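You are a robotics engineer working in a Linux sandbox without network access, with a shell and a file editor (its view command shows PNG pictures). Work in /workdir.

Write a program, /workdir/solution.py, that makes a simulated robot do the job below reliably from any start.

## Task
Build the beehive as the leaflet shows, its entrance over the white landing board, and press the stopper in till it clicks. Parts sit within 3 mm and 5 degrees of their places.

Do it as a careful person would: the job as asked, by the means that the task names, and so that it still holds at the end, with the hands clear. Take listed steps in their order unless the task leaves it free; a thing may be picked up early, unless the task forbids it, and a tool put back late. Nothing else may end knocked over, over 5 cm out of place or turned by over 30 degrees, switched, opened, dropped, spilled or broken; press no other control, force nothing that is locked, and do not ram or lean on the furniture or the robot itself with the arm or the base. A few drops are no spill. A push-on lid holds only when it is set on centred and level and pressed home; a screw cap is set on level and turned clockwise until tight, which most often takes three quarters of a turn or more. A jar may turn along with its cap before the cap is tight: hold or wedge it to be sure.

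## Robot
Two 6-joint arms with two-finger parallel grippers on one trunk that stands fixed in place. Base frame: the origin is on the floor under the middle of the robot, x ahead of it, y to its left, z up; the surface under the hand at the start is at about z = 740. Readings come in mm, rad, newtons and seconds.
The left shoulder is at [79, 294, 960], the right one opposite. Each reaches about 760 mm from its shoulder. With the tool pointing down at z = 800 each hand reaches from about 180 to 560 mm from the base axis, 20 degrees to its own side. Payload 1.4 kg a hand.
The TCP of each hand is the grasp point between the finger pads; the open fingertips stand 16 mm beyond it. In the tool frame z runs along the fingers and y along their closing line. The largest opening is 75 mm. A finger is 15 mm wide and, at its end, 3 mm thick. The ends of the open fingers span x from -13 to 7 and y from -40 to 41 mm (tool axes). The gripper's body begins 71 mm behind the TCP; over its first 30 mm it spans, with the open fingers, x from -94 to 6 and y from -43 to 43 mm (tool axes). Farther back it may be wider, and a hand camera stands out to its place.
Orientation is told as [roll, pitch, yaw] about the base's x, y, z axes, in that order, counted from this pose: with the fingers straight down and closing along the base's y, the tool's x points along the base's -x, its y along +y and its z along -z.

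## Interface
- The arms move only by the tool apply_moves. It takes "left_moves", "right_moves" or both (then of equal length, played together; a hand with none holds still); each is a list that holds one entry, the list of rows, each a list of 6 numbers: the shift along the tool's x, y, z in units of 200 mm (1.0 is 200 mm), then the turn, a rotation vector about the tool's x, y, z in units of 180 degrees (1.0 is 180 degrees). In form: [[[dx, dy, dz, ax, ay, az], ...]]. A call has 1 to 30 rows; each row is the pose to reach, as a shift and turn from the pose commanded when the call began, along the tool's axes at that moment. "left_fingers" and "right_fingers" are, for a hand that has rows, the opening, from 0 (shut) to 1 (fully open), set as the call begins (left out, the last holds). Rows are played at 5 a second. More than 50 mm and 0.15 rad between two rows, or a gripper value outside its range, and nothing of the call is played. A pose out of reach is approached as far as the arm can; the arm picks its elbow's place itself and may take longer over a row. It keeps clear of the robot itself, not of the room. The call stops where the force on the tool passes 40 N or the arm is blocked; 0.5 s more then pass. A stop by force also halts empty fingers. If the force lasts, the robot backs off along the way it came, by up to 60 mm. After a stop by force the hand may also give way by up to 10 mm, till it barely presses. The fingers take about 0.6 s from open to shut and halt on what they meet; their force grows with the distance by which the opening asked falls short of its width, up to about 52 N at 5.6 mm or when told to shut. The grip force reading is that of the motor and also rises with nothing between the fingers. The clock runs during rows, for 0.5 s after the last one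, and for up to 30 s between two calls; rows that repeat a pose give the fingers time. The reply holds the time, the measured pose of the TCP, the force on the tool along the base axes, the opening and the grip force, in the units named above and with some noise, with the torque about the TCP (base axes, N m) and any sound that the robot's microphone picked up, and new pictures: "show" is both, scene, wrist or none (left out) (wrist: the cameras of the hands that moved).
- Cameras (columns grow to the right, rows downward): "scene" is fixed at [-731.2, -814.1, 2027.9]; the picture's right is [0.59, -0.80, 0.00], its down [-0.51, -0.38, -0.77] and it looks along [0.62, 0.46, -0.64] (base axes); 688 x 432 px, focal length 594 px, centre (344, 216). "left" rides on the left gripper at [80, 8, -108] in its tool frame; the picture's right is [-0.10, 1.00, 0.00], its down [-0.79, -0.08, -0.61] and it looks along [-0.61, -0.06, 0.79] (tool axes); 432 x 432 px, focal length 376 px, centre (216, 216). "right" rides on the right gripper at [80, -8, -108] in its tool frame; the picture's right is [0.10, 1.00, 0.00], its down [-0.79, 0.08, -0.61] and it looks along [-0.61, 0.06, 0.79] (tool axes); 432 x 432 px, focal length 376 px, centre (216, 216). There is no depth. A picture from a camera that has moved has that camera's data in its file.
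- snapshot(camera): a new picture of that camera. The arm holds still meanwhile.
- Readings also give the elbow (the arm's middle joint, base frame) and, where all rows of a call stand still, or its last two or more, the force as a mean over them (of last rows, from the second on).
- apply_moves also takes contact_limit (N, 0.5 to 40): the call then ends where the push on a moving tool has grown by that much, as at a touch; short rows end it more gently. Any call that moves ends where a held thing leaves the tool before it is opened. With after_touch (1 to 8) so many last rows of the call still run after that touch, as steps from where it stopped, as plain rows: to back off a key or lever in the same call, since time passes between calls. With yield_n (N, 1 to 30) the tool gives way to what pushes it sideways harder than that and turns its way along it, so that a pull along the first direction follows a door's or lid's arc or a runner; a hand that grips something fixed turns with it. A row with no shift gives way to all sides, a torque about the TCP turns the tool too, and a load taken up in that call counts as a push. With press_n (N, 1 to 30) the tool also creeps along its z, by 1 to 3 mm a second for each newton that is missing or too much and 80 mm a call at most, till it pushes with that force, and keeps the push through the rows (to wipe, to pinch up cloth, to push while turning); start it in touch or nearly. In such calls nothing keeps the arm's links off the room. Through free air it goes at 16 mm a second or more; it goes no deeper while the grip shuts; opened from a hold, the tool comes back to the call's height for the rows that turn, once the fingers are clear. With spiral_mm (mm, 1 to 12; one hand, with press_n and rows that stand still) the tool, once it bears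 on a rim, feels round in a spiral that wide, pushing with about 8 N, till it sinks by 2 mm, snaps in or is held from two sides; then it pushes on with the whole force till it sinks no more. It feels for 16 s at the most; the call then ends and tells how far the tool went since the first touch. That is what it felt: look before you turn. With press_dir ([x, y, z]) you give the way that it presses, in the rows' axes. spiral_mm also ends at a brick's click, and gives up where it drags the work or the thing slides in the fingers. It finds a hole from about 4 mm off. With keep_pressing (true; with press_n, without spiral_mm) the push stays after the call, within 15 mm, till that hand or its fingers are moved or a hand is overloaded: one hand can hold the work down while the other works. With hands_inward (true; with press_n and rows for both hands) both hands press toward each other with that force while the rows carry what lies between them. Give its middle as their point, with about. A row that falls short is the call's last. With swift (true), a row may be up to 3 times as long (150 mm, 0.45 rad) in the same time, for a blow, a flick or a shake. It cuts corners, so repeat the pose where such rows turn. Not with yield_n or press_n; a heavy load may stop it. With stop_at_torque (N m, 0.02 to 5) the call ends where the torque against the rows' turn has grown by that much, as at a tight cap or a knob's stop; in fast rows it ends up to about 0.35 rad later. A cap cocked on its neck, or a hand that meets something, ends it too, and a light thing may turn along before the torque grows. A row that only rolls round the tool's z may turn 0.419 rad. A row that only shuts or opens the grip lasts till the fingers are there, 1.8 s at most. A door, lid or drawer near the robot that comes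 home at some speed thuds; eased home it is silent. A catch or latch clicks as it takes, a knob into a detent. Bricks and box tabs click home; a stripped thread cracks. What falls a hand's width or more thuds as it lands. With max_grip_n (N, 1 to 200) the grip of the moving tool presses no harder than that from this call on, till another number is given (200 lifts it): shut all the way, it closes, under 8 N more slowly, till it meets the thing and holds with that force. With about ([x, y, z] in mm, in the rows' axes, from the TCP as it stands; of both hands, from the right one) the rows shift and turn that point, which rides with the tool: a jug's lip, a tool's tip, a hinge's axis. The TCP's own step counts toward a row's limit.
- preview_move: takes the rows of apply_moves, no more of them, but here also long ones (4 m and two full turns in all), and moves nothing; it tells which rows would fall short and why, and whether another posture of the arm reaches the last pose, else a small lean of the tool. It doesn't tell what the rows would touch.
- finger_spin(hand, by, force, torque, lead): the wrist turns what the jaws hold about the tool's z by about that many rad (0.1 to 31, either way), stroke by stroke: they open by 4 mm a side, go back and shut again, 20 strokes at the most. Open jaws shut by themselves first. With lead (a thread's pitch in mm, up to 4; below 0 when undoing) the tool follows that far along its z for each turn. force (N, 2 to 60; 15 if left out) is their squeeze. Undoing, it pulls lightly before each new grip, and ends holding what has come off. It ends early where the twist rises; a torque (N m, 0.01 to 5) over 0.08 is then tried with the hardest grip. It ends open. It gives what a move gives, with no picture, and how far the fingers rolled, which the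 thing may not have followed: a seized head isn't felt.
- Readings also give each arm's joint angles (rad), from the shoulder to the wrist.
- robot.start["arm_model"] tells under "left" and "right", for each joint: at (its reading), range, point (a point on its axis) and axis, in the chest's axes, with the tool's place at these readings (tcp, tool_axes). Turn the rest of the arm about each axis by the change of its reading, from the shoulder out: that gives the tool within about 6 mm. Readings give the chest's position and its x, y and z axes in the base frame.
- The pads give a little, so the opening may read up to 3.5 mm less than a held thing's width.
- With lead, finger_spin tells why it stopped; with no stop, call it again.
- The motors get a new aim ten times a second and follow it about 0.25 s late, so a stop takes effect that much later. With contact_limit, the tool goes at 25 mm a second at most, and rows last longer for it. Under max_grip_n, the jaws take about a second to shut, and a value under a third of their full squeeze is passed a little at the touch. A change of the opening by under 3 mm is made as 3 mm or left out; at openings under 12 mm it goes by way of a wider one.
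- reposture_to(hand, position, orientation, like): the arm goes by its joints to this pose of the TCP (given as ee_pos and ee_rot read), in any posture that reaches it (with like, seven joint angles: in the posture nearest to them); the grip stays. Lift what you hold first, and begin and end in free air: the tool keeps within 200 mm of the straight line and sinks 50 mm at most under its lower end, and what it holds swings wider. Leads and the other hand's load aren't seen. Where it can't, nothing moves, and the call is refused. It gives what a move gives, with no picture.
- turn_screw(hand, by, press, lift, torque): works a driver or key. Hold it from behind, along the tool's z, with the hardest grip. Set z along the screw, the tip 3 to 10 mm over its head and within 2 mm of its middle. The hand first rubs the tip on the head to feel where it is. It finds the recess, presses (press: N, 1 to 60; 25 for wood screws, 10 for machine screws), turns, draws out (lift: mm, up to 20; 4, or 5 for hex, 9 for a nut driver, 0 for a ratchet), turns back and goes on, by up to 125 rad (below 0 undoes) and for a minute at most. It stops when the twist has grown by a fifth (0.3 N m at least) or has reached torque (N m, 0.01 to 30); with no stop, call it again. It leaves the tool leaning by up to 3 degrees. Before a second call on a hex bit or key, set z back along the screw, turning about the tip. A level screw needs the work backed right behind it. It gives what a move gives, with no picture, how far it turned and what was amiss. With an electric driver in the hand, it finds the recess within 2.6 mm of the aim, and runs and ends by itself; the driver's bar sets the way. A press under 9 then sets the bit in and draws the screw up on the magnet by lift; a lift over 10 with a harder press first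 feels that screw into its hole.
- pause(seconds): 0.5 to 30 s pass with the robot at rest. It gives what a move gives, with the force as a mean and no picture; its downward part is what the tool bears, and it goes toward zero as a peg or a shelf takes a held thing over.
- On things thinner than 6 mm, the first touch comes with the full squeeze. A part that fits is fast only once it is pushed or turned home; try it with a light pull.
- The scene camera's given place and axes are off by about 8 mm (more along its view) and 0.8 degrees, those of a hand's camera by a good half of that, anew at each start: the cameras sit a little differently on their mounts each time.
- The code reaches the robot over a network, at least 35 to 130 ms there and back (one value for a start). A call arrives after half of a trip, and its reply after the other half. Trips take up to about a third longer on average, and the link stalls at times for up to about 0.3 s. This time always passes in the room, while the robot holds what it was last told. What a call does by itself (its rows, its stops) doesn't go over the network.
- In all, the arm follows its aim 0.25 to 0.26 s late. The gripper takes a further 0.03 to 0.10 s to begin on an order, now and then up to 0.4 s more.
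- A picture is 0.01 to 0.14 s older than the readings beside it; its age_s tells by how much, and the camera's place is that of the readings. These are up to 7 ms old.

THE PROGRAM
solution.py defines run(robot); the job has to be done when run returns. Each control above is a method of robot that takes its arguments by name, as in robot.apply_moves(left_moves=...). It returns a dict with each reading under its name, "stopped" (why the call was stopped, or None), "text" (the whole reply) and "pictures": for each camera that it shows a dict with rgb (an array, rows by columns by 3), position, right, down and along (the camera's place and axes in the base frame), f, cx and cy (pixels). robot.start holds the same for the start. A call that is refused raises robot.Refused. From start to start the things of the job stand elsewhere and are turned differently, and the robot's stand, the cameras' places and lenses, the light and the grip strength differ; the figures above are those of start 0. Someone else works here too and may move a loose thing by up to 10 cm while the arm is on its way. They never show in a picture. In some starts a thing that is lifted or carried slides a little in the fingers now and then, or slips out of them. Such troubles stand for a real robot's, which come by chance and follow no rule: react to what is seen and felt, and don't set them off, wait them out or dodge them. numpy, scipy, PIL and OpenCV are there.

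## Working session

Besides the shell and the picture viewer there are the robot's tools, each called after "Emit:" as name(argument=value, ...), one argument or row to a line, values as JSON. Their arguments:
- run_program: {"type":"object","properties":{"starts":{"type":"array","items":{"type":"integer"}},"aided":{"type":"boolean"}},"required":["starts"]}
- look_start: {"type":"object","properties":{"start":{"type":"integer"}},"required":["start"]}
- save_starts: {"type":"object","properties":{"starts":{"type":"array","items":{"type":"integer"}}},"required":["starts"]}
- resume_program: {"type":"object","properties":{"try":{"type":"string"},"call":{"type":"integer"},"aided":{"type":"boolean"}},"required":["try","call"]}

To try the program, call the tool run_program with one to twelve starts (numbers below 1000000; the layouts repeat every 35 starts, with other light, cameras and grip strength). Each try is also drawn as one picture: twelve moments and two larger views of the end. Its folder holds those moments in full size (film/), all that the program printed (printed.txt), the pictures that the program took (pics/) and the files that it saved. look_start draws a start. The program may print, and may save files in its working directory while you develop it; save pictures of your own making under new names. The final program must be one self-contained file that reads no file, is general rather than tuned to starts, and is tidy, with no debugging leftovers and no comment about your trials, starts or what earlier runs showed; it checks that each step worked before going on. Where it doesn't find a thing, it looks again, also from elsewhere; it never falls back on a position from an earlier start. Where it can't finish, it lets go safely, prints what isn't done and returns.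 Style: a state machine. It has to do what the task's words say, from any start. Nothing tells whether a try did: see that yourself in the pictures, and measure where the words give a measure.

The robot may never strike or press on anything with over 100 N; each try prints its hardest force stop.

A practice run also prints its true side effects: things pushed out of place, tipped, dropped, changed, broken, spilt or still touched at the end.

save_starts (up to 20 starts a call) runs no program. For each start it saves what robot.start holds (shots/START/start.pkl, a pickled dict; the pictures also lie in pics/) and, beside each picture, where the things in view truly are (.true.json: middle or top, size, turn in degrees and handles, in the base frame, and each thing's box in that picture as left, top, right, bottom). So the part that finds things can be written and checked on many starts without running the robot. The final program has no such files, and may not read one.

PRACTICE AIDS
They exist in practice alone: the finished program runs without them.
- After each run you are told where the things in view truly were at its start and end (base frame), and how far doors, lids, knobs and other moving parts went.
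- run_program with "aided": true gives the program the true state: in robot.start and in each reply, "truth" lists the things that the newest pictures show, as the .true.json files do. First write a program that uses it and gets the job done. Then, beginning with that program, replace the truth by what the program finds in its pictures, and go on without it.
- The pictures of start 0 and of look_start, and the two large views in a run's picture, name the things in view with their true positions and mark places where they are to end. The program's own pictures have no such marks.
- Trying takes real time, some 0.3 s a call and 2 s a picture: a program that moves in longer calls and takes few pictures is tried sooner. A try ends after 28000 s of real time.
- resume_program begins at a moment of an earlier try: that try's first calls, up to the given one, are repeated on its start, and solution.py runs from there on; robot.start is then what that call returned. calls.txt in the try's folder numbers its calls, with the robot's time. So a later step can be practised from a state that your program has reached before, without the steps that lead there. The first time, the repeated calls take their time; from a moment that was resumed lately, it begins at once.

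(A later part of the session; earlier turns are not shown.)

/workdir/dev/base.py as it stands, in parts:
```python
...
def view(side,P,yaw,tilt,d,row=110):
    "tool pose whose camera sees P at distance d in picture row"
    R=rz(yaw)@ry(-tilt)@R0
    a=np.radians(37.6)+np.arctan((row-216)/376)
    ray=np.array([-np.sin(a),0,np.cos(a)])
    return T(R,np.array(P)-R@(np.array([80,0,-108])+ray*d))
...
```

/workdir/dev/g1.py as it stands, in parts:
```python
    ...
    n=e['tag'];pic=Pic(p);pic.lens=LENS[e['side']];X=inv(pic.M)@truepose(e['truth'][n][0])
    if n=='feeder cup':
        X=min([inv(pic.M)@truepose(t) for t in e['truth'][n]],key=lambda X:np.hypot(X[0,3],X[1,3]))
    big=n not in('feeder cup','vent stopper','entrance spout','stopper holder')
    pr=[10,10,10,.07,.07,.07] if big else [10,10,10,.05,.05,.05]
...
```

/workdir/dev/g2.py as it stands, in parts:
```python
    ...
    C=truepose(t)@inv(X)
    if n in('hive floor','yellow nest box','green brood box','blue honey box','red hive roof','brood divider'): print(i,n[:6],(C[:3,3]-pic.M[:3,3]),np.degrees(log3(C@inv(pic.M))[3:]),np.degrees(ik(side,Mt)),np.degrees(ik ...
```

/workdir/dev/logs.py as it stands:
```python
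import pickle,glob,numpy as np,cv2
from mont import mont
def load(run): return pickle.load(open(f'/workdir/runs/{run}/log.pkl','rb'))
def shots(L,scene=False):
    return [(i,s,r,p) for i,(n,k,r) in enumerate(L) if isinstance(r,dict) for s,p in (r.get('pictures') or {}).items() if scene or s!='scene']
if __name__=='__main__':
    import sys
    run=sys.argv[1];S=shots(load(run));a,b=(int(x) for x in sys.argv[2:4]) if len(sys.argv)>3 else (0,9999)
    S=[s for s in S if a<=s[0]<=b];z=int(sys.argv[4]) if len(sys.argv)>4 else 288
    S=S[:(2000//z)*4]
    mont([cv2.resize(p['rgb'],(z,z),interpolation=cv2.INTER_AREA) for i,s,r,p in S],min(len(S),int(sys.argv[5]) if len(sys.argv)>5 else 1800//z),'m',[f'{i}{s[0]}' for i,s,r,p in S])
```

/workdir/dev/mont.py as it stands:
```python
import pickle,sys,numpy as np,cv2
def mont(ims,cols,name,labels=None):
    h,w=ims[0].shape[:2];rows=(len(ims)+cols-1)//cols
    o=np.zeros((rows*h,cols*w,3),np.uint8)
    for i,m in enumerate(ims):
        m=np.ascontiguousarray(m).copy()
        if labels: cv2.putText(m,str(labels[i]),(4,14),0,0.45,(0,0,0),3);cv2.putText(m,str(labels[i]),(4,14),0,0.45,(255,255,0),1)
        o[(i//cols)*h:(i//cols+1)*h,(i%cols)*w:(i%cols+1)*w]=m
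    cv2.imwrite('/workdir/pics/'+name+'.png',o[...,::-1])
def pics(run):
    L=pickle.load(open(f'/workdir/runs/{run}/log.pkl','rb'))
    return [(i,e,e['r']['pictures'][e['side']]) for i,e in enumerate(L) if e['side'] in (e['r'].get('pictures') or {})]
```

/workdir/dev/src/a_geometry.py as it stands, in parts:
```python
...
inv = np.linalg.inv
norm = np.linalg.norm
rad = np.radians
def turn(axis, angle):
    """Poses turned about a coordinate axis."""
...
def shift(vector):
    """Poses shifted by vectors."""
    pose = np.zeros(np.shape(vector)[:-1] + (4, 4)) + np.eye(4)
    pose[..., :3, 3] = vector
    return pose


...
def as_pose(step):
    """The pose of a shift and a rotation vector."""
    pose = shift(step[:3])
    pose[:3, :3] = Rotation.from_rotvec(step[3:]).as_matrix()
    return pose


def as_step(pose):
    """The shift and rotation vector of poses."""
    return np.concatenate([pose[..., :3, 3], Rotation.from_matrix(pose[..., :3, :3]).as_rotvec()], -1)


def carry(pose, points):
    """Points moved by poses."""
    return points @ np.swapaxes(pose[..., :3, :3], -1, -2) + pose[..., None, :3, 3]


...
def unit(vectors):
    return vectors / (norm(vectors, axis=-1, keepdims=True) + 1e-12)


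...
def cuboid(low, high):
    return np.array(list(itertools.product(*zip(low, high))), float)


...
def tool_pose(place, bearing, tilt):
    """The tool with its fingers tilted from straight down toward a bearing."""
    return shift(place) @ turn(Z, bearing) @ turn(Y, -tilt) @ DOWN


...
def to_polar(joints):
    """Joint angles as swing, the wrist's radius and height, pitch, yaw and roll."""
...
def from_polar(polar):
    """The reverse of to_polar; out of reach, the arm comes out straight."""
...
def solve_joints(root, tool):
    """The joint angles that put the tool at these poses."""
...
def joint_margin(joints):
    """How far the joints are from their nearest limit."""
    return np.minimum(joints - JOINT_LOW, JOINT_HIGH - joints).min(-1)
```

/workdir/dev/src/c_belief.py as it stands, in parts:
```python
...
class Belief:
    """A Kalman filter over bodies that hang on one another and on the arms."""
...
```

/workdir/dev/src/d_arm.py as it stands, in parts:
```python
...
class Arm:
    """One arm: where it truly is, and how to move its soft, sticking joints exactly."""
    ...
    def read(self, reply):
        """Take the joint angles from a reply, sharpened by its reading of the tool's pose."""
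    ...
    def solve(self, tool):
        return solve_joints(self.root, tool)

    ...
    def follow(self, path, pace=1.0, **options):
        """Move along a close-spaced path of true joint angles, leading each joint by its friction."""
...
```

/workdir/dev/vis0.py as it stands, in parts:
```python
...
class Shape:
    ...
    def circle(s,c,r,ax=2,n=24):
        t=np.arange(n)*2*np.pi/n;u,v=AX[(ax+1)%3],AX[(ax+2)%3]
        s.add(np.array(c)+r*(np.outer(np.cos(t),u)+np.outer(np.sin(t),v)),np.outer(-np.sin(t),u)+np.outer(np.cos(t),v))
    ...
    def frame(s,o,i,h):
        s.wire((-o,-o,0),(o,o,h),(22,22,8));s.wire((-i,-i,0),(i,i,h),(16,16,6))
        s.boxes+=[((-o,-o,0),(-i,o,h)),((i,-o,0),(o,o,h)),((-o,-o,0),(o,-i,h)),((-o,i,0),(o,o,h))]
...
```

View /workdir/pics/m.png

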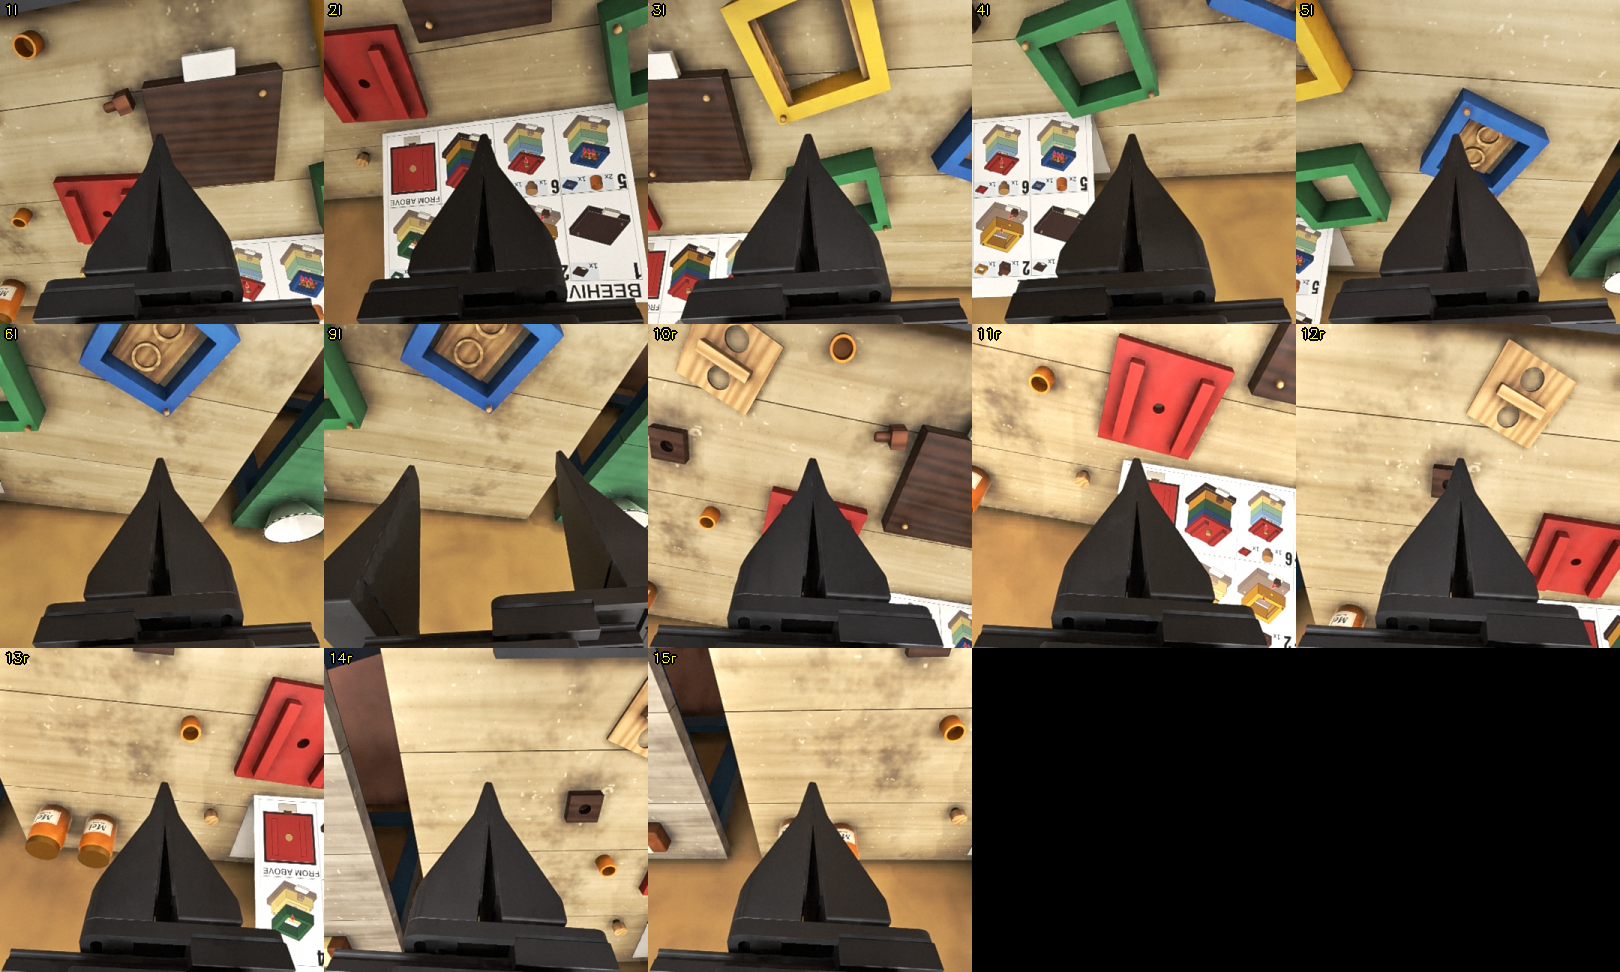

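```bash
cd /workdir/dev/src; cat > b_models.py <<'E'
# ---------------------------------------------------------------- shapes

AXES = np.eye(3)


class Shape:
    """The solids of a thing and points along its edges, in its own frame."""

    def __init__(self):
        self.boxes, self.rods, self.hulls = np.zeros((0, 2, 3)), [], []
        self.points, self.tangents, self.edges = np.zeros((0, 3)), np.zeros((0, 3)), np.zeros(0, int)

    def edge(self, points, tangents):
        self.edges = np.r_[self.edges, np.full(len(points), len(self.points))]
        self.tangents = np.vstack([self.tangents, np.broadcast_to(tangents, points.shape)])
        self.points = np.vstack([self.points, points])
        return self

    def wires(self, low, high):
        for a, b in itertools.combinations(cuboid(low, high), 2):
            if np.count_nonzero(b - a) == 1:
                count = int(1.9 * norm(b - a) ** 0.5) - 2
                self.edge(np.linspace(a, b, max(count, 1) + 2)[1:-1], unit(b - a))
        return self

    def ring(self, centre, radius, axis=Z):
        angle = np.linspace(0, 2 * np.pi, 4 * int(3 + radius / 3), endpoint=False)[:, None]
        u, v = AXES[(axis + 1) % 3], AXES[(axis + 2) % 3]
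        points = centre + radius * (np.cos(angle) * u + np.sin(angle) * v)
        for arc in np.split(np.c_[points, np.cos(angle) * v - np.sin(angle) * u], 4):
            self.edge(arc[:, :3], arc[:, 3:])
        return self

    def solid(self, low, high, painted=True):
        self.boxes = np.vstack([self.boxes, [[low, high]]])
        if painted:
            self.hulls.append(cuboid(low, high))
        return self

    def box(self, low, high, painted=True):
        return self.solid(low, high, painted).wires(low, high)

    def rod(self, foot, radius, length, axis=Z, painted=True):
        foot = np.array(foot, float)
        self.rods.append((foot, radius, length, axis))
        if painted:
            rim = Shape().ring(foot, radius, axis).points
            self.hulls.append(np.vstack([rim, rim + length * AXES[axis]]))
        return self

    def bounds(self):
        return np.array([self.points.min(0), self.points.max(0)])

    def outline(self, eye):
        """Edge points, their directions and edge numbers, with the flanks of round solids."""
        points, tangents, edges = [self.points], [self.tangents], [self.edges]
        for foot, radius, length, axis in self.rods:
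            toward = (eye - foot) * (1 - AXES[axis])
            cosine = min(radius / (norm(toward) + 1e-9), 1)
            along = np.linspace(0, length, int(length / 4) + 4)[1:-1, None] * AXES[axis]
            for side in (-1, 1):
                out = cosine * unit(toward) + side * np.sqrt(1 - cosine ** 2) * np.cross(AXES[axis], unit(toward))
                edges.append(np.full(len(along), sum(map(len, points))))
                points.append(foot + radius * out + along)
                tangents.append(np.tile(AXES[axis], (len(along), 1)))
        return np.vstack(points), np.vstack(tangents), np.concatenate(edges)

    def hides(self, eye, points, inset):
        """Which points the solids, shrunk by an inset, hide from the eye."""
        rays = points - eye + 1e-7
        near, far = ((self.boxes[:, k, None] + sign * inset - eye) / rays for k, sign in ((0, 1), (1, -1)))
        spans = list(zip(np.minimum(near, far).max(2), np.maximum(near, far).min(2)))
        for foot, radius, length, axis in self.rods:
            start, flat = (eye - foot) * (1 - AXES[axis]), rays * (1 - AXES[axis])
            a, b = (flat ** 2).sum(1), flat @ start
            root = np.sqrt(np.maximum(b * b - a * (start @ start - (radius - inset) ** 2), 0))
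            ends = (foot[axis] + np.array([[inset], [length - inset]]) - eye[axis]) / rays[:, axis]
            spans.append((np.maximum((-b - root) / a, ends.min(0)), np.minimum((root - b) / a, ends.max(0))))
        return np.any([(enter < leave) & (enter < 1) & (leave > 0) for enter, leave in spans], axis=0)

    def distance(self, points):
        """From points to the nearest solid; below zero inside one."""
        gaps = [np.maximum(low - points, points - high) for low, high in self.boxes]
        for foot, radius, length, axis in self.rods:
            along = (points - foot)[:, axis]
            gaps.append(np.c_[norm((points - foot) * (1 - AXES[axis]), axis=1) - radius,
                              np.maximum(-along, along - length)])
        return np.min([norm(np.maximum(gap, 0), axis=1) + np.minimum(gap.max(1), 0) for gap in gaps], axis=0)


def pegged(shape, height):
    for corner in (-60, 60):
        shape.rod((corner, corner, height), 4, 8, painted=False)
    return shape


def hive_box(height):
    shape = Shape().wires((-70, -70, 0), (70, 70, height)).wires((-50, -50, 0), (50, 50, height))
    for near, far in ((-70, -50), (50, 70)):
        shape.solid((near, -70, 0), (far, 70, height)).solid((-70, near, 0), (70, far, height))
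    return pegged(shape, height)


def peg_spots(height):
    return [[(c, c, height + 5), (c * 0.7, c, height), (c, c * 0.7, height)] for c in (-60, 60)]


def hole_spots(y):
    return [[(0, y, 25), (-16, y, 25), (16, y, 25)]]


# ---------------------------------------------------------------- the kit

@dataclass(eq=False)
class Kind:
    """A kind of thing. Its frame has z up from its underside and the hive's front toward -y."""
    name: str
    colour: str
    shape: Shape
    turns: int = 1          # equal positions in one turn about z; 0 if it is round
    spots: tuple = ()       # marks that tell its quarter turns apart: a point and two beside it
    holds: tuple = ()       # where to take it: the TCP, the fingers' bearing, the width
    depth: float = 0.0      # how far it travels into its seat
    entry: tuple = (0, 0, -1)


def both_ways(*holds):
    return [(place, bearing + back, width) for place, bearing, width in holds for back in (0, np.pi)]


def end_walls(z):
    return both_ways(((0, -60, z), 0, 20), ((0, 60, z), 0, 20))


def side_walls(z, x=60, width=20):
    return both_ways(((-x, 0, z), np.pi / 2, width), ((x, 0, z), np.pi / 2, width))


def all_round(z, width):
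    return [((0, 0, z), bearing, width) for bearing in rad(np.arange(0, 360, 15))]


FLOOR = Kind("hive floor", "dark",
             pegged(Shape().box((-84, -84, 0), (84, 84, 28)), 28).box((-30, -114, 15), (30, -84, 25), False),
             spots=peg_spots(28) + [[(0, -99, 25), (-55, -99, 25), (55, -99, 25)]])
NEST = Kind("yellow nest box", "yellow",
            hive_box(50).box((-50, -50, 34), (-43, 50, 41), False).box((43, -50, 34), (50, 50, 41), False)
            .ring((0, -70, 25), 7.5, Y).ring((0, -50, 25), 7.5, Y),
            spots=peg_spots(50) + hole_spots(-70) + hole_spots(-50), holds=end_walls(42), depth=10)
BROOD = Kind("green brood box", "green", hive_box(50),
             turns=2, spots=peg_spots(50), holds=end_walls(42) + side_walls(42), depth=10)
HONEY = Kind("blue honey box", "blue",
             hive_box(36).box((-50, -38, 0), (50, 38, 5), False)
             .rod((-24, 0, 5), 19, 6, painted=False).rod((24, 0, 5), 19, 6, painted=False)
             .ring((-24, 0, 11), 19).ring((-24, 0, 11), 15).ring((24, 0, 11), 19).ring((24, 0, 11), 15),
             turns=2, spots=peg_spots(36), holds=end_walls(29) + side_walls(32), depth=10)
ROOF = Kind("red hive roof", "red",
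            Shape().box((-76, -76, 0), (76, 76, 18)).ring((0, 0, 18), 8.3)
            .box((-54.3, -60, 18), (-38, 60, 36)).box((38, -60, 18), (54.3, 60, 36)),
            turns=2, holds=side_walls(36.5, 46, 16), depth=10)
DIVIDER = Kind("brood divider", "pale",
               Shape().box((-49, -49, 0), (49, 49, 6)).box((-6.6, -32, 6), (6.6, 32, 24))
               .ring((-26, 0, 6), 14).ring((26, 0, 6), 14),
               turns=2, holds=both_ways(((0, 0, 24.5), np.pi / 2, 13)), depth=9)
SPOUT = Kind("entrance spout", "brown",
             Shape().box((-13, -20, 0), (13, 0, 26)).rod((0, 0, 13), 7.2, 18, Y).ring((0, 18, 13), 7, Y),
             holds=both_ways(((0, -11, 21), np.pi / 2, 26)), depth=19, entry=(0, 1, 0))
CUP = Kind("feeder cup", "orange",
           Shape().rod((0, 0, 0), 14, 27).ring((0, 0, 0), 14).ring((0, 0, 27), 14).ring((0, 0, 27), 11),
           turns=0, holds=all_round(25, 28), depth=6)
STOPPER = Kind("vent stopper", "pale",
               Shape().rod((0, 0, 11), 13, 15).rod((0, 0, 0), 8, 11)
               .ring((0, 0, 26), 13).ring((0, 0, 11), 13).ring((0, 0, 0), 7.5),
               turns=0, holds=all_round(28, 26), depth=11)
HOLDER = Kind("stopper holder", "dark", Shape().box((-24, -24, 0), (24, 24, 16)).ring((0, 0, 16), 9.2), turns=4)
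JAR = Kind("honey jar", "orange", Shape().rod((0, 0, 0), 32, 90).ring((0, 0, 0), 32).ring((0, 0, 90), 30), turns=0)

# The leaflet's order, with each part's seat in the frame of the hive floor.
ASSEMBLY = ((NEST, (0, 0, 28)), (SPOUT, (0, -70, 40)), (DIVIDER, (0, 0, 69)), (BROOD, (0, 0, 78)),
            (HONEY, (0, 0, 128)), (CUP, (-24, 0, 133)), (CUP, (24, 0, 133)), (ROOF, (0, 0, 164)),
            (STOPPER, (0, 0, 171)))

# Cuts through a finger: height along the tool, front, back, thickness.
FINGER = ((16, -6, 7, 2.5), (0, -18, 7, 8), (-28, -45, 8, 26), (-42, -68, 9, 30), (-52, -95, 10, 30))
FINGERTIP = np.array([7.0, 1.2, 16.0])


def finger_solids(opening, side):
    cuts = [np.array([(x, side * (opening / 2 + y), z) for x in (front, back) for y in (0, thick)])
            for z, front, back, thick in FINGER]
    return [np.vstack(pair) for pair in zip(cuts, cuts[1:])]


def hand_solids(opening):
    """Convex pieces of the gripper in the tool frame: fingers, then carriers and rail."""
    half = opening / 2 + 30
    return (finger_solids(opening, -1) + finger_solids(opening, 1)
            + [cuboid((-97, -half, -71), (10, half, -52)), cuboid((-97, -45, -90), (10, 45, -71))])


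E
cat > e_vision.py <<'E'
# ---------------------------------------------------------------- vision

# Colours against the table's: middle and spread of the logarithms of red / green,
# green / blue and brightness.
COLOURS = {}


def log_colour(rgb):
    red, green, blue = np.moveaxis(np.log(rgb + 8.0), -1, 0)
    return np.stack([red - green, green - blue, np.maximum(np.maximum(red, green), blue)], -1)


def contrast(change):
    """The size of relative changes in red, green and blue; those of hue count double."""
    grey = change.mean(-1, keepdims=True)
    return np.sqrt(grey[..., 0] ** 2 + 4 * ((change - grey) ** 2).sum(-1))


@dataclass
class Sighting:
    """A shape fitted to a picture: its pose before the camera, and the fit's normal equations."""
    pose: np.ndarray
    quality: float = 0.0
    count: int = 0
    info: np.ndarray = None
    pull: np.ndarray = None


class Picture:
    """A hand camera's picture, and the fitting of shapes to it. Poses are in the camera's frame."""

    def __init__(self, shot):
        self.rgb = cv2.GaussianBlur(shot["rgb"].astype(np.float32), (0, 0), 0.7)
        self.focal, self.centre = shot["f"], np.array([shot["cx"], shot["cy"]]) - 0.5
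        self.size = np.array(self.rgb.shape[1::-1])
        self.blocked = np.zeros(self.rgb.shape[:2], bool)
        self.tint = log_colour(cv2.GaussianBlur(self.rgb, (0, 0), 0.8))
        self.grain = None

    def project(self, points):
        return points[..., :2] / np.maximum(points[..., 2:], 1) * self.focal + self.centre

    def rays(self, pixels):
        return np.concatenate([(pixels - self.centre) / self.focal, np.ones(pixels.shape[:-1] + (1,))], -1)

    def sample(self, image, pixels):
        return cv2.remap(image, pixels.astype(np.float32), None, cv2.INTER_LINEAR, borderMode=cv2.BORDER_REPLICATE)

    def silhouette(self, solids, pose, corner=(0, 0), size=None):
        """How much of each pixel convex solids cover."""
        cover = np.zeros(tuple(self.size if size is None else size)[::-1], np.uint8)
        for solid in solids:
            points = carry(pose, solid)
            if points[:, Z].min() > 5:
                pixels = np.clip(self.project(points) - corner, -4000, 4000)
                cv2.fillConvexPoly(cover, cv2.convexHull(np.int32(pixels * 16)), 255, cv2.LINE_8, 4)
        return cover.astype(np.float32) / 255

    def block(self, solids, pose, border):
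        disc = cv2.getStructuringElement(cv2.MORPH_ELLIPSE, (2 * border + 1,) * 2)
        self.blocked |= cv2.dilate(self.silhouette(solids, pose), disc) > 0

    def shows(self, points, others):
        """Which points lie in the picture with nothing known in front of them."""
        pixels = self.project(points)
        shown = (points[:, Z] > 15) & (pixels > 3).all(1) & (pixels < self.size - 4).all(1)
        shown[shown] = ~self.blocked[tuple(np.int32(pixels[shown] + 0.5).T[::-1])]
        for shape, pose in others:
            if shown.any():
                back = inv(pose)
                shown[shown] = ~shape.hides(back[:3, 3], carry(back, points[shown]), -0.4)
        return shown

    def outline(self, shape, pose, others=None):
        """A shape's edge points that face the camera; with others, only those in plain view."""
        eye = inv(pose)[:3, 3]
        points, tangents, edges = shape.outline(eye)
        keep = ~shape.hides(eye, points, 0.25)
        if others is not None:
            keep[keep] = self.shows(carry(pose, points[keep]), others)
        points, pixels = points[keep], self.project(carry(pose, points[keep]))
        along = unit(self.project(carry(pose, points + 0.1 * tangents[keep])) - pixels)
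        return points, pixels, along, edges[keep]

    def find_edges(self, pixels, along, blur):
        """For each expected edge point, the likeliest edge across from it and how strong that is."""
        across = along[:, ::-1] * [-1, 1]
        offsets = np.arange(-np.ceil(2.5 * blur) - 1.5, np.ceil(2.5 * blur) + 1.6, 0.5)
        scan = pixels[:, None] + offsets[:, None] * across[:, None]
        profile = np.mean([self.sample(self.rgb, scan + k * along[:, None]) for k in (-1.5, 0, 1.5)], axis=0) + 12
        rise, level, offsets = profile[:, 4:] - profile[:, :-4], (profile[:, 4:] + profile[:, :-4]) / 2, offsets[2:-2]
        strength = contrast(rise / level)
        inner, rows = strength[:, 1:-1], np.arange(len(pixels))
        merit = ((inner >= strength[:, :-2]) & (inner > strength[:, 2:])) * inner / (inner + 0.15)
        merit *= np.exp(-0.5 * (offsets[1:-1] / blur) ** 2)
        best = merit.argmax(1) + 1
        weight = np.clip((strength[rows, best] - 0.03) / 0.15, 0, 1) * (merit.max(1) > 0)
        hue = rise[rows, best] / level[rows, best]
        slope = (rise * ((4 * hue - 11 / 3 * hue.mean(1, keepdims=True)) / level[rows, best])[:, None]).sum(2)
        for _ in range(2):
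            best = np.clip(best + np.argmax([slope[rows, best + k] for k in (-1, 0, 1)], 0) - 1, 1, len(offsets) - 2)
        a, b, c = (slope[rows, best + k] for k in (-1, 0, 1))
        offset = offsets[best] + 0.5 * np.clip(0.5 * (a - c) / np.minimum(a - 2 * b + c, -1e-9), -1, 1)
        return pixels + offset[:, None] * across, across, weight

    def slopes(self, pose, points, across):
        """How points move across the picture as their pose changes."""
        seen = carry(pose, points)
        slope = np.c_[across, -(across * seen[:, :2]).sum(1) / seen[:, Z]] * self.focal / seen[:, Z:] @ pose[:3, :3]
        return np.c_[slope, np.cross(points, slope)]

    def fit(self, shape, pose, doubt, others=(), widest=8):
        """Draw a shape onto the picture's edges, starting from a pose with the given covariance."""
        start, prior = inv(pose), inv(doubt)
        for blur in [b for b in (8, 6, 4, 3, 2, 1.5, 1.2) if b <= widest]:
            points, pixels, along, edges = self.outline(shape, pose, others)
            if len(points) < 10:
                return Sighting(pose)
            found, across, strength = self.find_edges(pixels, along, blur)
            for _ in range(3):
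                miss = ((found - self.project(carry(pose, points))) * across).sum(1)
                slope, noise = self.slopes(pose, points, across), max(blur / 2, 0.7)
                weight = strength / (1 + (miss / noise) ** 2) ** 2
                bias = 0.2 ** 2 + (0.25 * self.focal / carry(pose, points)[:, Z]) ** 2
                weight /= 0.5 * noise ** 2 + bias * np.bincount(edges, weight)[edges]
                info, pull = slope.T @ (weight[:, None] * slope), slope.T @ (weight * miss)
                step = np.linalg.solve(info + prior, pull - prior @ as_step(start @ pose))
                pose = pose @ as_pose(step)
        quality = (strength * np.exp(-0.5 * miss ** 2 / (0.5 + 1.5 * bias))).mean()
        return Sighting(pose, quality, len(points), info, pull - info @ step)

    def match(self, shape, pose, reach, paint=None):
        """The shift in the picture that best lays a shape on like edges and on its paint."""
        if self.grain is None:
            dx, dy = (cv2.Sobel(np.log(self.rgb + 12), -1, k, 1 - k) / 4 for k in (1, 0))
            field = np.stack([contrast(dx) ** 2 - contrast(dy) ** 2,
                              (contrast(dx + dy) ** 2 - contrast(dx - dy) ** 2) / 2], -1)
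            self.grain = field / (norm(field, axis=-1, keepdims=True) + 0.1 ** 2) * ~self.blocked[..., None]
            self.grain = cv2.GaussianBlur(self.grain, (0, 0), 1.5)
        _, pixels, along, _ = self.outline(shape, pose)
        inside = (pixels > -reach).all(1) & (pixels < self.size + reach).all(1)
        if inside.sum() < 10:
            return np.zeros(2), -1.0
        pixels, along = np.int32(np.round(pixels[inside])), along[inside]
        corner, size = pixels.min(0), np.ptp(pixels, axis=0) + 1
        stencil = np.zeros((size[1], size[0], 3), np.float32)
        stencil[tuple((pixels - corner).T[::-1])] = np.c_[
            along[:, Y] ** 2 - along[:, X] ** 2, -2 * along[:, X] * along[:, Y], np.zeros(len(along))] / len(along)
        layers = np.dstack([self.grain, np.zeros_like(self.blocked) if paint is None else 2 * paint - 1])
        layers = np.float32(layers * ~self.blocked[..., None])
        if paint is not None:
            cover = self.silhouette(shape.hulls, pose, corner, size)
            stencil[..., 2] = 0.5 * cover / (cover.sum() + 1)
        window = cv2.warpAffine(layers, np.c_[np.eye(2), reach - corner], tuple(map(int, size + 2 * reach)))
        _, score, _, best = cv2.minMaxLoc(cv2.matchTemplate(window, stencil, cv2.TM_CCORR))
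        return np.array(best) - reach, score

    def shifted(self, pose, pixels):
        """A pose swung round the camera so that its image moves by so many pixels."""
        ray = unit(pose[:3, 3])
        return as_pose(np.r_[0, 0, 0, np.cross(ray, unit(self.rays(self.project(ray * 100) + pixels)))]) @ pose

    def find_fingertip(self, tool, opening, side):
        """Where the tip of a finger shows, or None if it does not stand out."""
        sides = (-1, 1) if opening < 2 else (side,)
        tip = self.project(carry(tool, np.array([FINGERTIP * [1, side, 1] + [0, side * opening / 2, 0]])))[0]
        corner, size, reach = np.int32(tip) - [16, 10], np.array([33, 34]), 45
        stencil = self.silhouette([solid for s in sides for solid in finger_solids(opening, s)], tool, corner, size)
        shade = np.clip((120 - self.rgb.max(2)) / 50, 0, 1)
        window = cv2.warpAffine(shade, np.c_[np.eye(2), reach - corner], tuple(map(int, size + 2 * reach)))
        scores = cv2.matchTemplate(window, cv2.GaussianBlur(stencil, (0, 0), 0.8), cv2.TM_CCOEFF_NORMED)
        _, score, _, best = cv2.minMaxLoc(scores)
        return tip + best - reach if score > 0.85 else None


E
cat > /workdir/dev/env.py <<'E'
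import sys,glob,os;sys.path.insert(0,'/workdir/dev')
for _f in sorted(glob.glob('/workdir/dev/src/*.py')): exec(compile(open(_f).read(),_f,'exec'))
from logs import *
import json
np.set_printoptions(precision=2,suppress=True,linewidth=170)
KINDS={k.name:k for k in(FLOOR,NEST,BROOD,HONEY,ROOF,DIVIDER,SPOUT,CUP,STOPPER,HOLDER,JAR)};KINDS['sealed honey jar']=JAR
def truepose(t):
    off={'hive floor':15,'entrance spout':0.5}.get(t['name'],0)
    return shift(np.r_[t['centre'][:2],t['foot_top_z'][0]])@turn(Z,rad(t['yaw']))@shift([0,off,0])
def draw(pic,items,z=2,mask=True):
    im=np.clip(pic.rgb,0,255).astype(np.uint8)
    if mask: im[pic.blocked]=im[pic.blocked]//2+np.uint8([60,0,60])
    im=cv2.resize(im,None,fx=z,fy=z,interpolation=cv2.INTER_CUBIC)
    for k,(sh,X_) in enumerate(items):
        for u in pic.outline(sh,X_,[o for j,o in enumerate(items) if j!=k])[1]: cv2.circle(im,tuple(((u+0.5)*z*16-8).round().astype(int)),int(8*z),(0,255,255),-1,cv2.LINE_AA,4)
    return im
E
cat > /workdir/dev/t_tip.py <<'E'
from env import *
class FR:
    def __init__(s,st): s.start=st
out=[];ims=[];mounts=[]
for s in range(40):
    d=pickle.load(open(f'/workdir/shots/{s}/start.pkl','rb'));B=Belief()
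    for side in('left','right'):
        a=Arm(FR(d),side,B);pic=Picture(d['pictures'][side]);tool=inv(a.camera.local);mounts.append(as_step(a.camera.local)*[1,a.hand,1,1,1,1])
        f=[pic.find_fingertip(tool,a.opening,k) for k in(-1,1)]
        print(''.join('.' if x is not None else 'x' for x in f),end=' ')
        if all(x is not None for x in f):
            tips=carry(tool,np.array([FINGERTIP*[1,k,1]+[0,k*a.opening/2,0] for k in(-1,1)]));r=pic.rays(np.array(f))
            A=np.zeros((4,3));b=np.zeros(4)
            for k in range(2):
                for j in range(2): A[2*k+j,j]=1;A[2*k+j,2]=-r[k,j];b[2*k+j]=r[k,j]*tips[k,2]-tips[k,j]
            x=np.linalg.lstsq(A,b,rcond=None)[0];out.append(np.r_[a.camera.local[:3,:3]@x,norm(A@x-b)])
            if len(ims)<8:
                pic.block(hand_solids(a.opening),shift(x)@tool,0);ims.append(draw(pic,[],1))
out=np.array(out);print('\n',len(out),out.mean(0),out.std(0),np.abs(out).max(0));print(np.mean(mounts,0),np.std(mounts,0),np.min(mounts,0),np.max(mounts,0))
mont(ims,4,'m')
E
cd /workdir/dev; python3 t_tip.py
```

```text
xx x. .x x. .. .. .. .x .x x. x. .. x. .. .x .. x. xx .x .. x. .. .x .x x. .. .x .. .x .. xx .. .. .. xx .. .x .. .x .. xx .. xx .x x. x. .. .. .. .x .x .. .. .. .. .. .. .. .. x. xx .. .x .. .x .x x. .. x. .. xx x. xx x. .. .. .x .. .x .. 
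 37 [-4.17  3.47  5.91  4.08] [11.47  4.86 17.98  4.6 ] [29.21 14.66 46.69 18.06]
[  79.82    7.79 -107.9    -0.52   -0.52    1.51] [0.54 0.44 1.06 0.02 0.03 0.09] [  76.7     6.84 -109.12   -0.54   -0.55    1.41] [  80.84    8.65 -102.1    -0.49   -0.48    1.6 ]
```

View /workdir/pics/m.png

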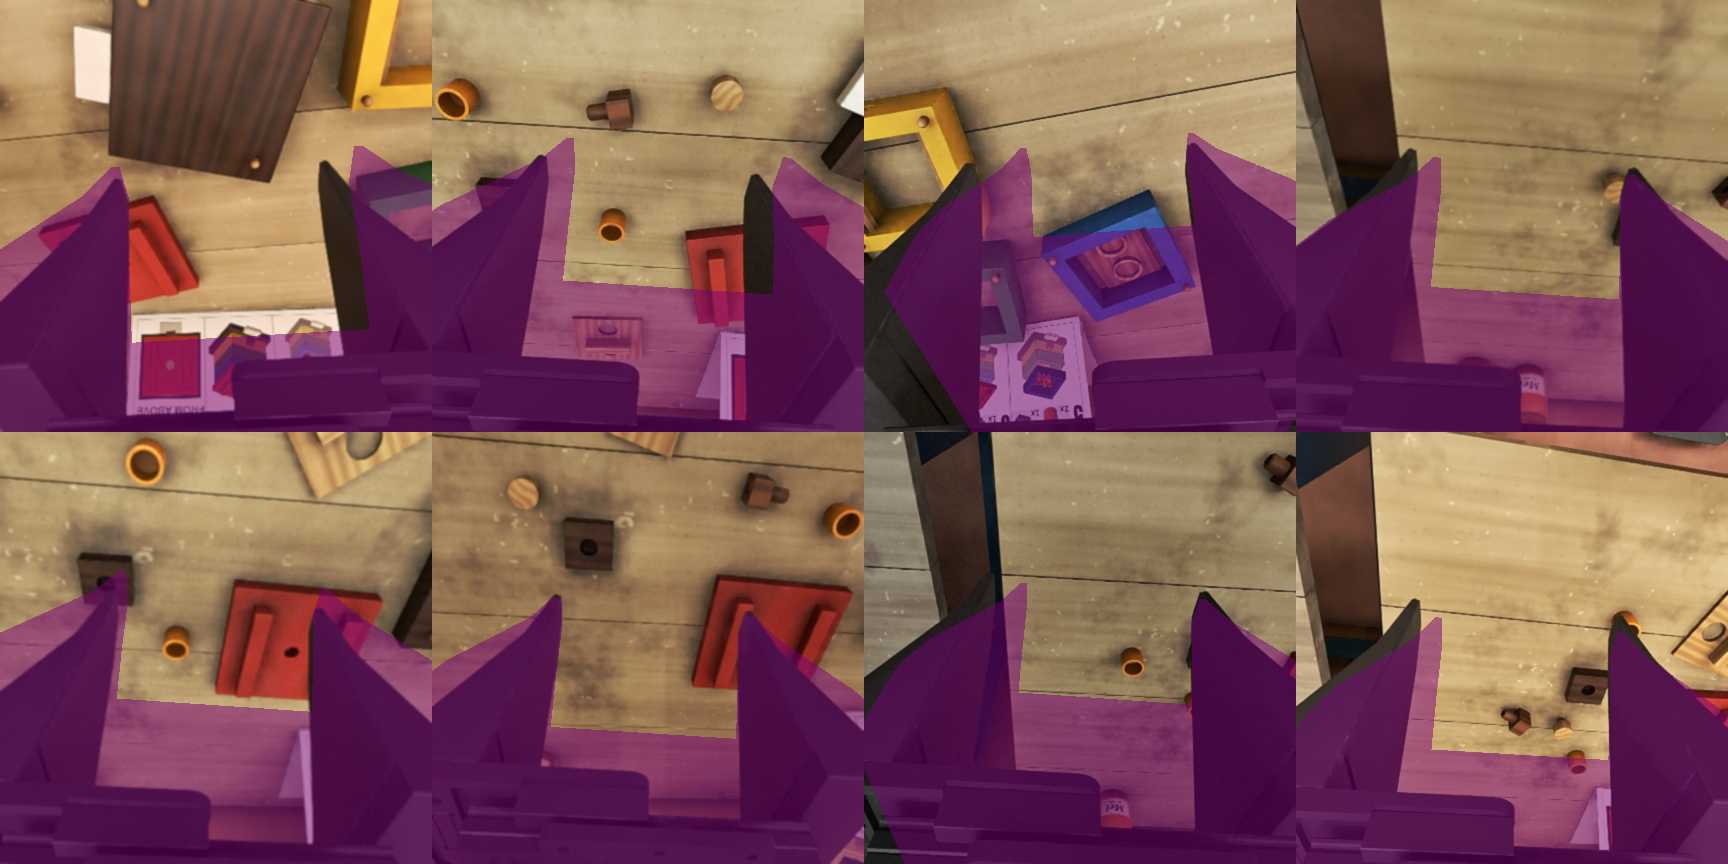

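```bash
cd /workdir; cat > dev/t_m.py <<'E'
from env import *
class FR:
    def __init__(s,st): s.start=st
for s in range(40):
    d=pickle.load(open(f'/workdir/shots/{s}/start.pkl','rb'));B=Belief()
    print(s,*[np.r_[as_step(Arm(FR(d),side,B).camera.local)[:3].round(1),d['pictures'][side]['f'],np.round(d[side+'_ee_pos'])] for side in('left','right')]) if s<14 else 0
E
cd dev; python3 t_m.py; cd ..
cat > dev/x_survey.py <<'E'
SURVEY={'left':[(235,110,985,-0.1,-3),(350,110,1005,-0.1,8),(370,340,1005,0,8),(235,340,985,0,-3),(215,520,985,0.2,0),(320,540,1005,0.15,8)],
 'right':[(225,-430,985,0,-2),(370,-430,1005,0,8),(370,-250,1005,0,8),(235,-250,985,0,-3),(225,-80,985,0.15,-2),(330,-70,1005,0.1,8)]}
def line(a,b,n=30): return from_polar(np.linspace(to_polar(a),to_polar(b),n))
def run(robot):
    B=Belief();arms=[Arm(robot,s,B) for s in('left','right')]
    for a in arms:
        for x,y,z,b,t in SURVEY[a.side]:
            q=a.solve(tool_pose([x,y,z],b,rad(t)));a.follow(line(a.joints,q),opening=75 if t>5 else 0,show=True)
E
cat dev/src/a_geometry.py dev/src/c_belief.py dev/src/d_arm.py dev/x_survey.py dev/harness.py > solution.py; python3 -c "
exec(open('solution.py').read())
for s,h in(('left',1),('right',-1)):
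  print([float(joint_margin(solve_joints(np.array([60,300*h,960]),tool_pose([x,y,z],b,rad(t)))).round(2)) for x,y,z,b,t in SURVEY[s]])"
```

```text
0 [  79.7    8.2 -107.3  376.1  345.   195.   966. ] [  80.3   -7.1 -108.9  376.1  274.  -449.   963. ]
1 [  79.5    7.5 -107.2  376.1  294.   157.  1001. ] [  79.2   -8.3 -108.9  376.1  286.  -432.  1014. ]
2 [  79.8    8.2 -106.9  376.1  304.   137.   991. ] [  80.1   -6.8 -109.   376.1  303.  -141.   966. ]
3 [  79.7    7.8 -107.   376.1  265.   455.   991. ] [  79.2   -7.3 -108.8  376.1  300.  -148.   965. ]
4 [  79.9    8.  -107.3  376.1  319.    98.   965. ] [  79.9   -7.3 -109.   376.1  332.  -213.   988. ]
5 [  80.8    7.8 -106.5  376.1  335.   209.   965. ] [  79.3   -8.3 -108.7  376.1  277.  -444.   963. ]
6 [  79.6    8.2 -107.1  376.1  319.   102.   965. ] [  79.6   -7.  -108.8  376.1  361.  -210.   966. ]
7 [  80.     8.  -107.2  376.1  293.   157.   998. ] [  80.2   -7.6 -108.5  376.1  308.  -300.   998. ]
8 [  79.8    7.6 -107.2  376.1  310.   122.   966. ] [  80.    -8.3 -108.8  376.1  299.  -148.   966. ]
9 [  79.5    7.8 -107.   376.1  267.   456.   963. ] [  79.3   -7.7 -108.4  376.1  257.  -466.  1022. ]
10 [  79.7    7.5 -107.4  376.1  325.    89.   965. ] [  79.8   -8.3 -108.7  376.1  230.  -498.  1004. ]
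11 [  80.     7.8 -107.3  376.1  318.   112.   965. ] [  80.    -8.2 -108.5  376.1  307.  -301.   964. ]
12 [  80.2    7.8 -107.2  376.1  328.   225.   965. ] [  80.5   -8.  -108.8  376.1  322.   -94.   966. ]
13 [  79.5    7.9 -107.3  376.1  281.   432.   963. ] [  79.2   -7.2 -108.8  376.1  239.  -491.  1028. ]
[0.16, 0.17, 0.22, 0.14, 0.19, 0.15]
[0.17, 0.19, 0.22, 0.14, 0.16, 0.15]
```

```bash
cd /workdir; sed -i 's/^    for a in arms:/    a=arms[1];a.follow(line(a.joints,a.solve(tool_pose([225,-430,985],0,0))))\n    for a in arms:/' dev/x_survey.py; sed -i "s/^    print(''.join(open('out.txt').*/    print(''.join(open('out.txt').readlines()[-2:])[-300:])/" dev/harness.py; cat dev/src/a_geometry.py dev/src/c_belief.py dev/src/d_arm.py dev/x_survey.py dev/harness.py > solution.py
```

```text
(no output)
```

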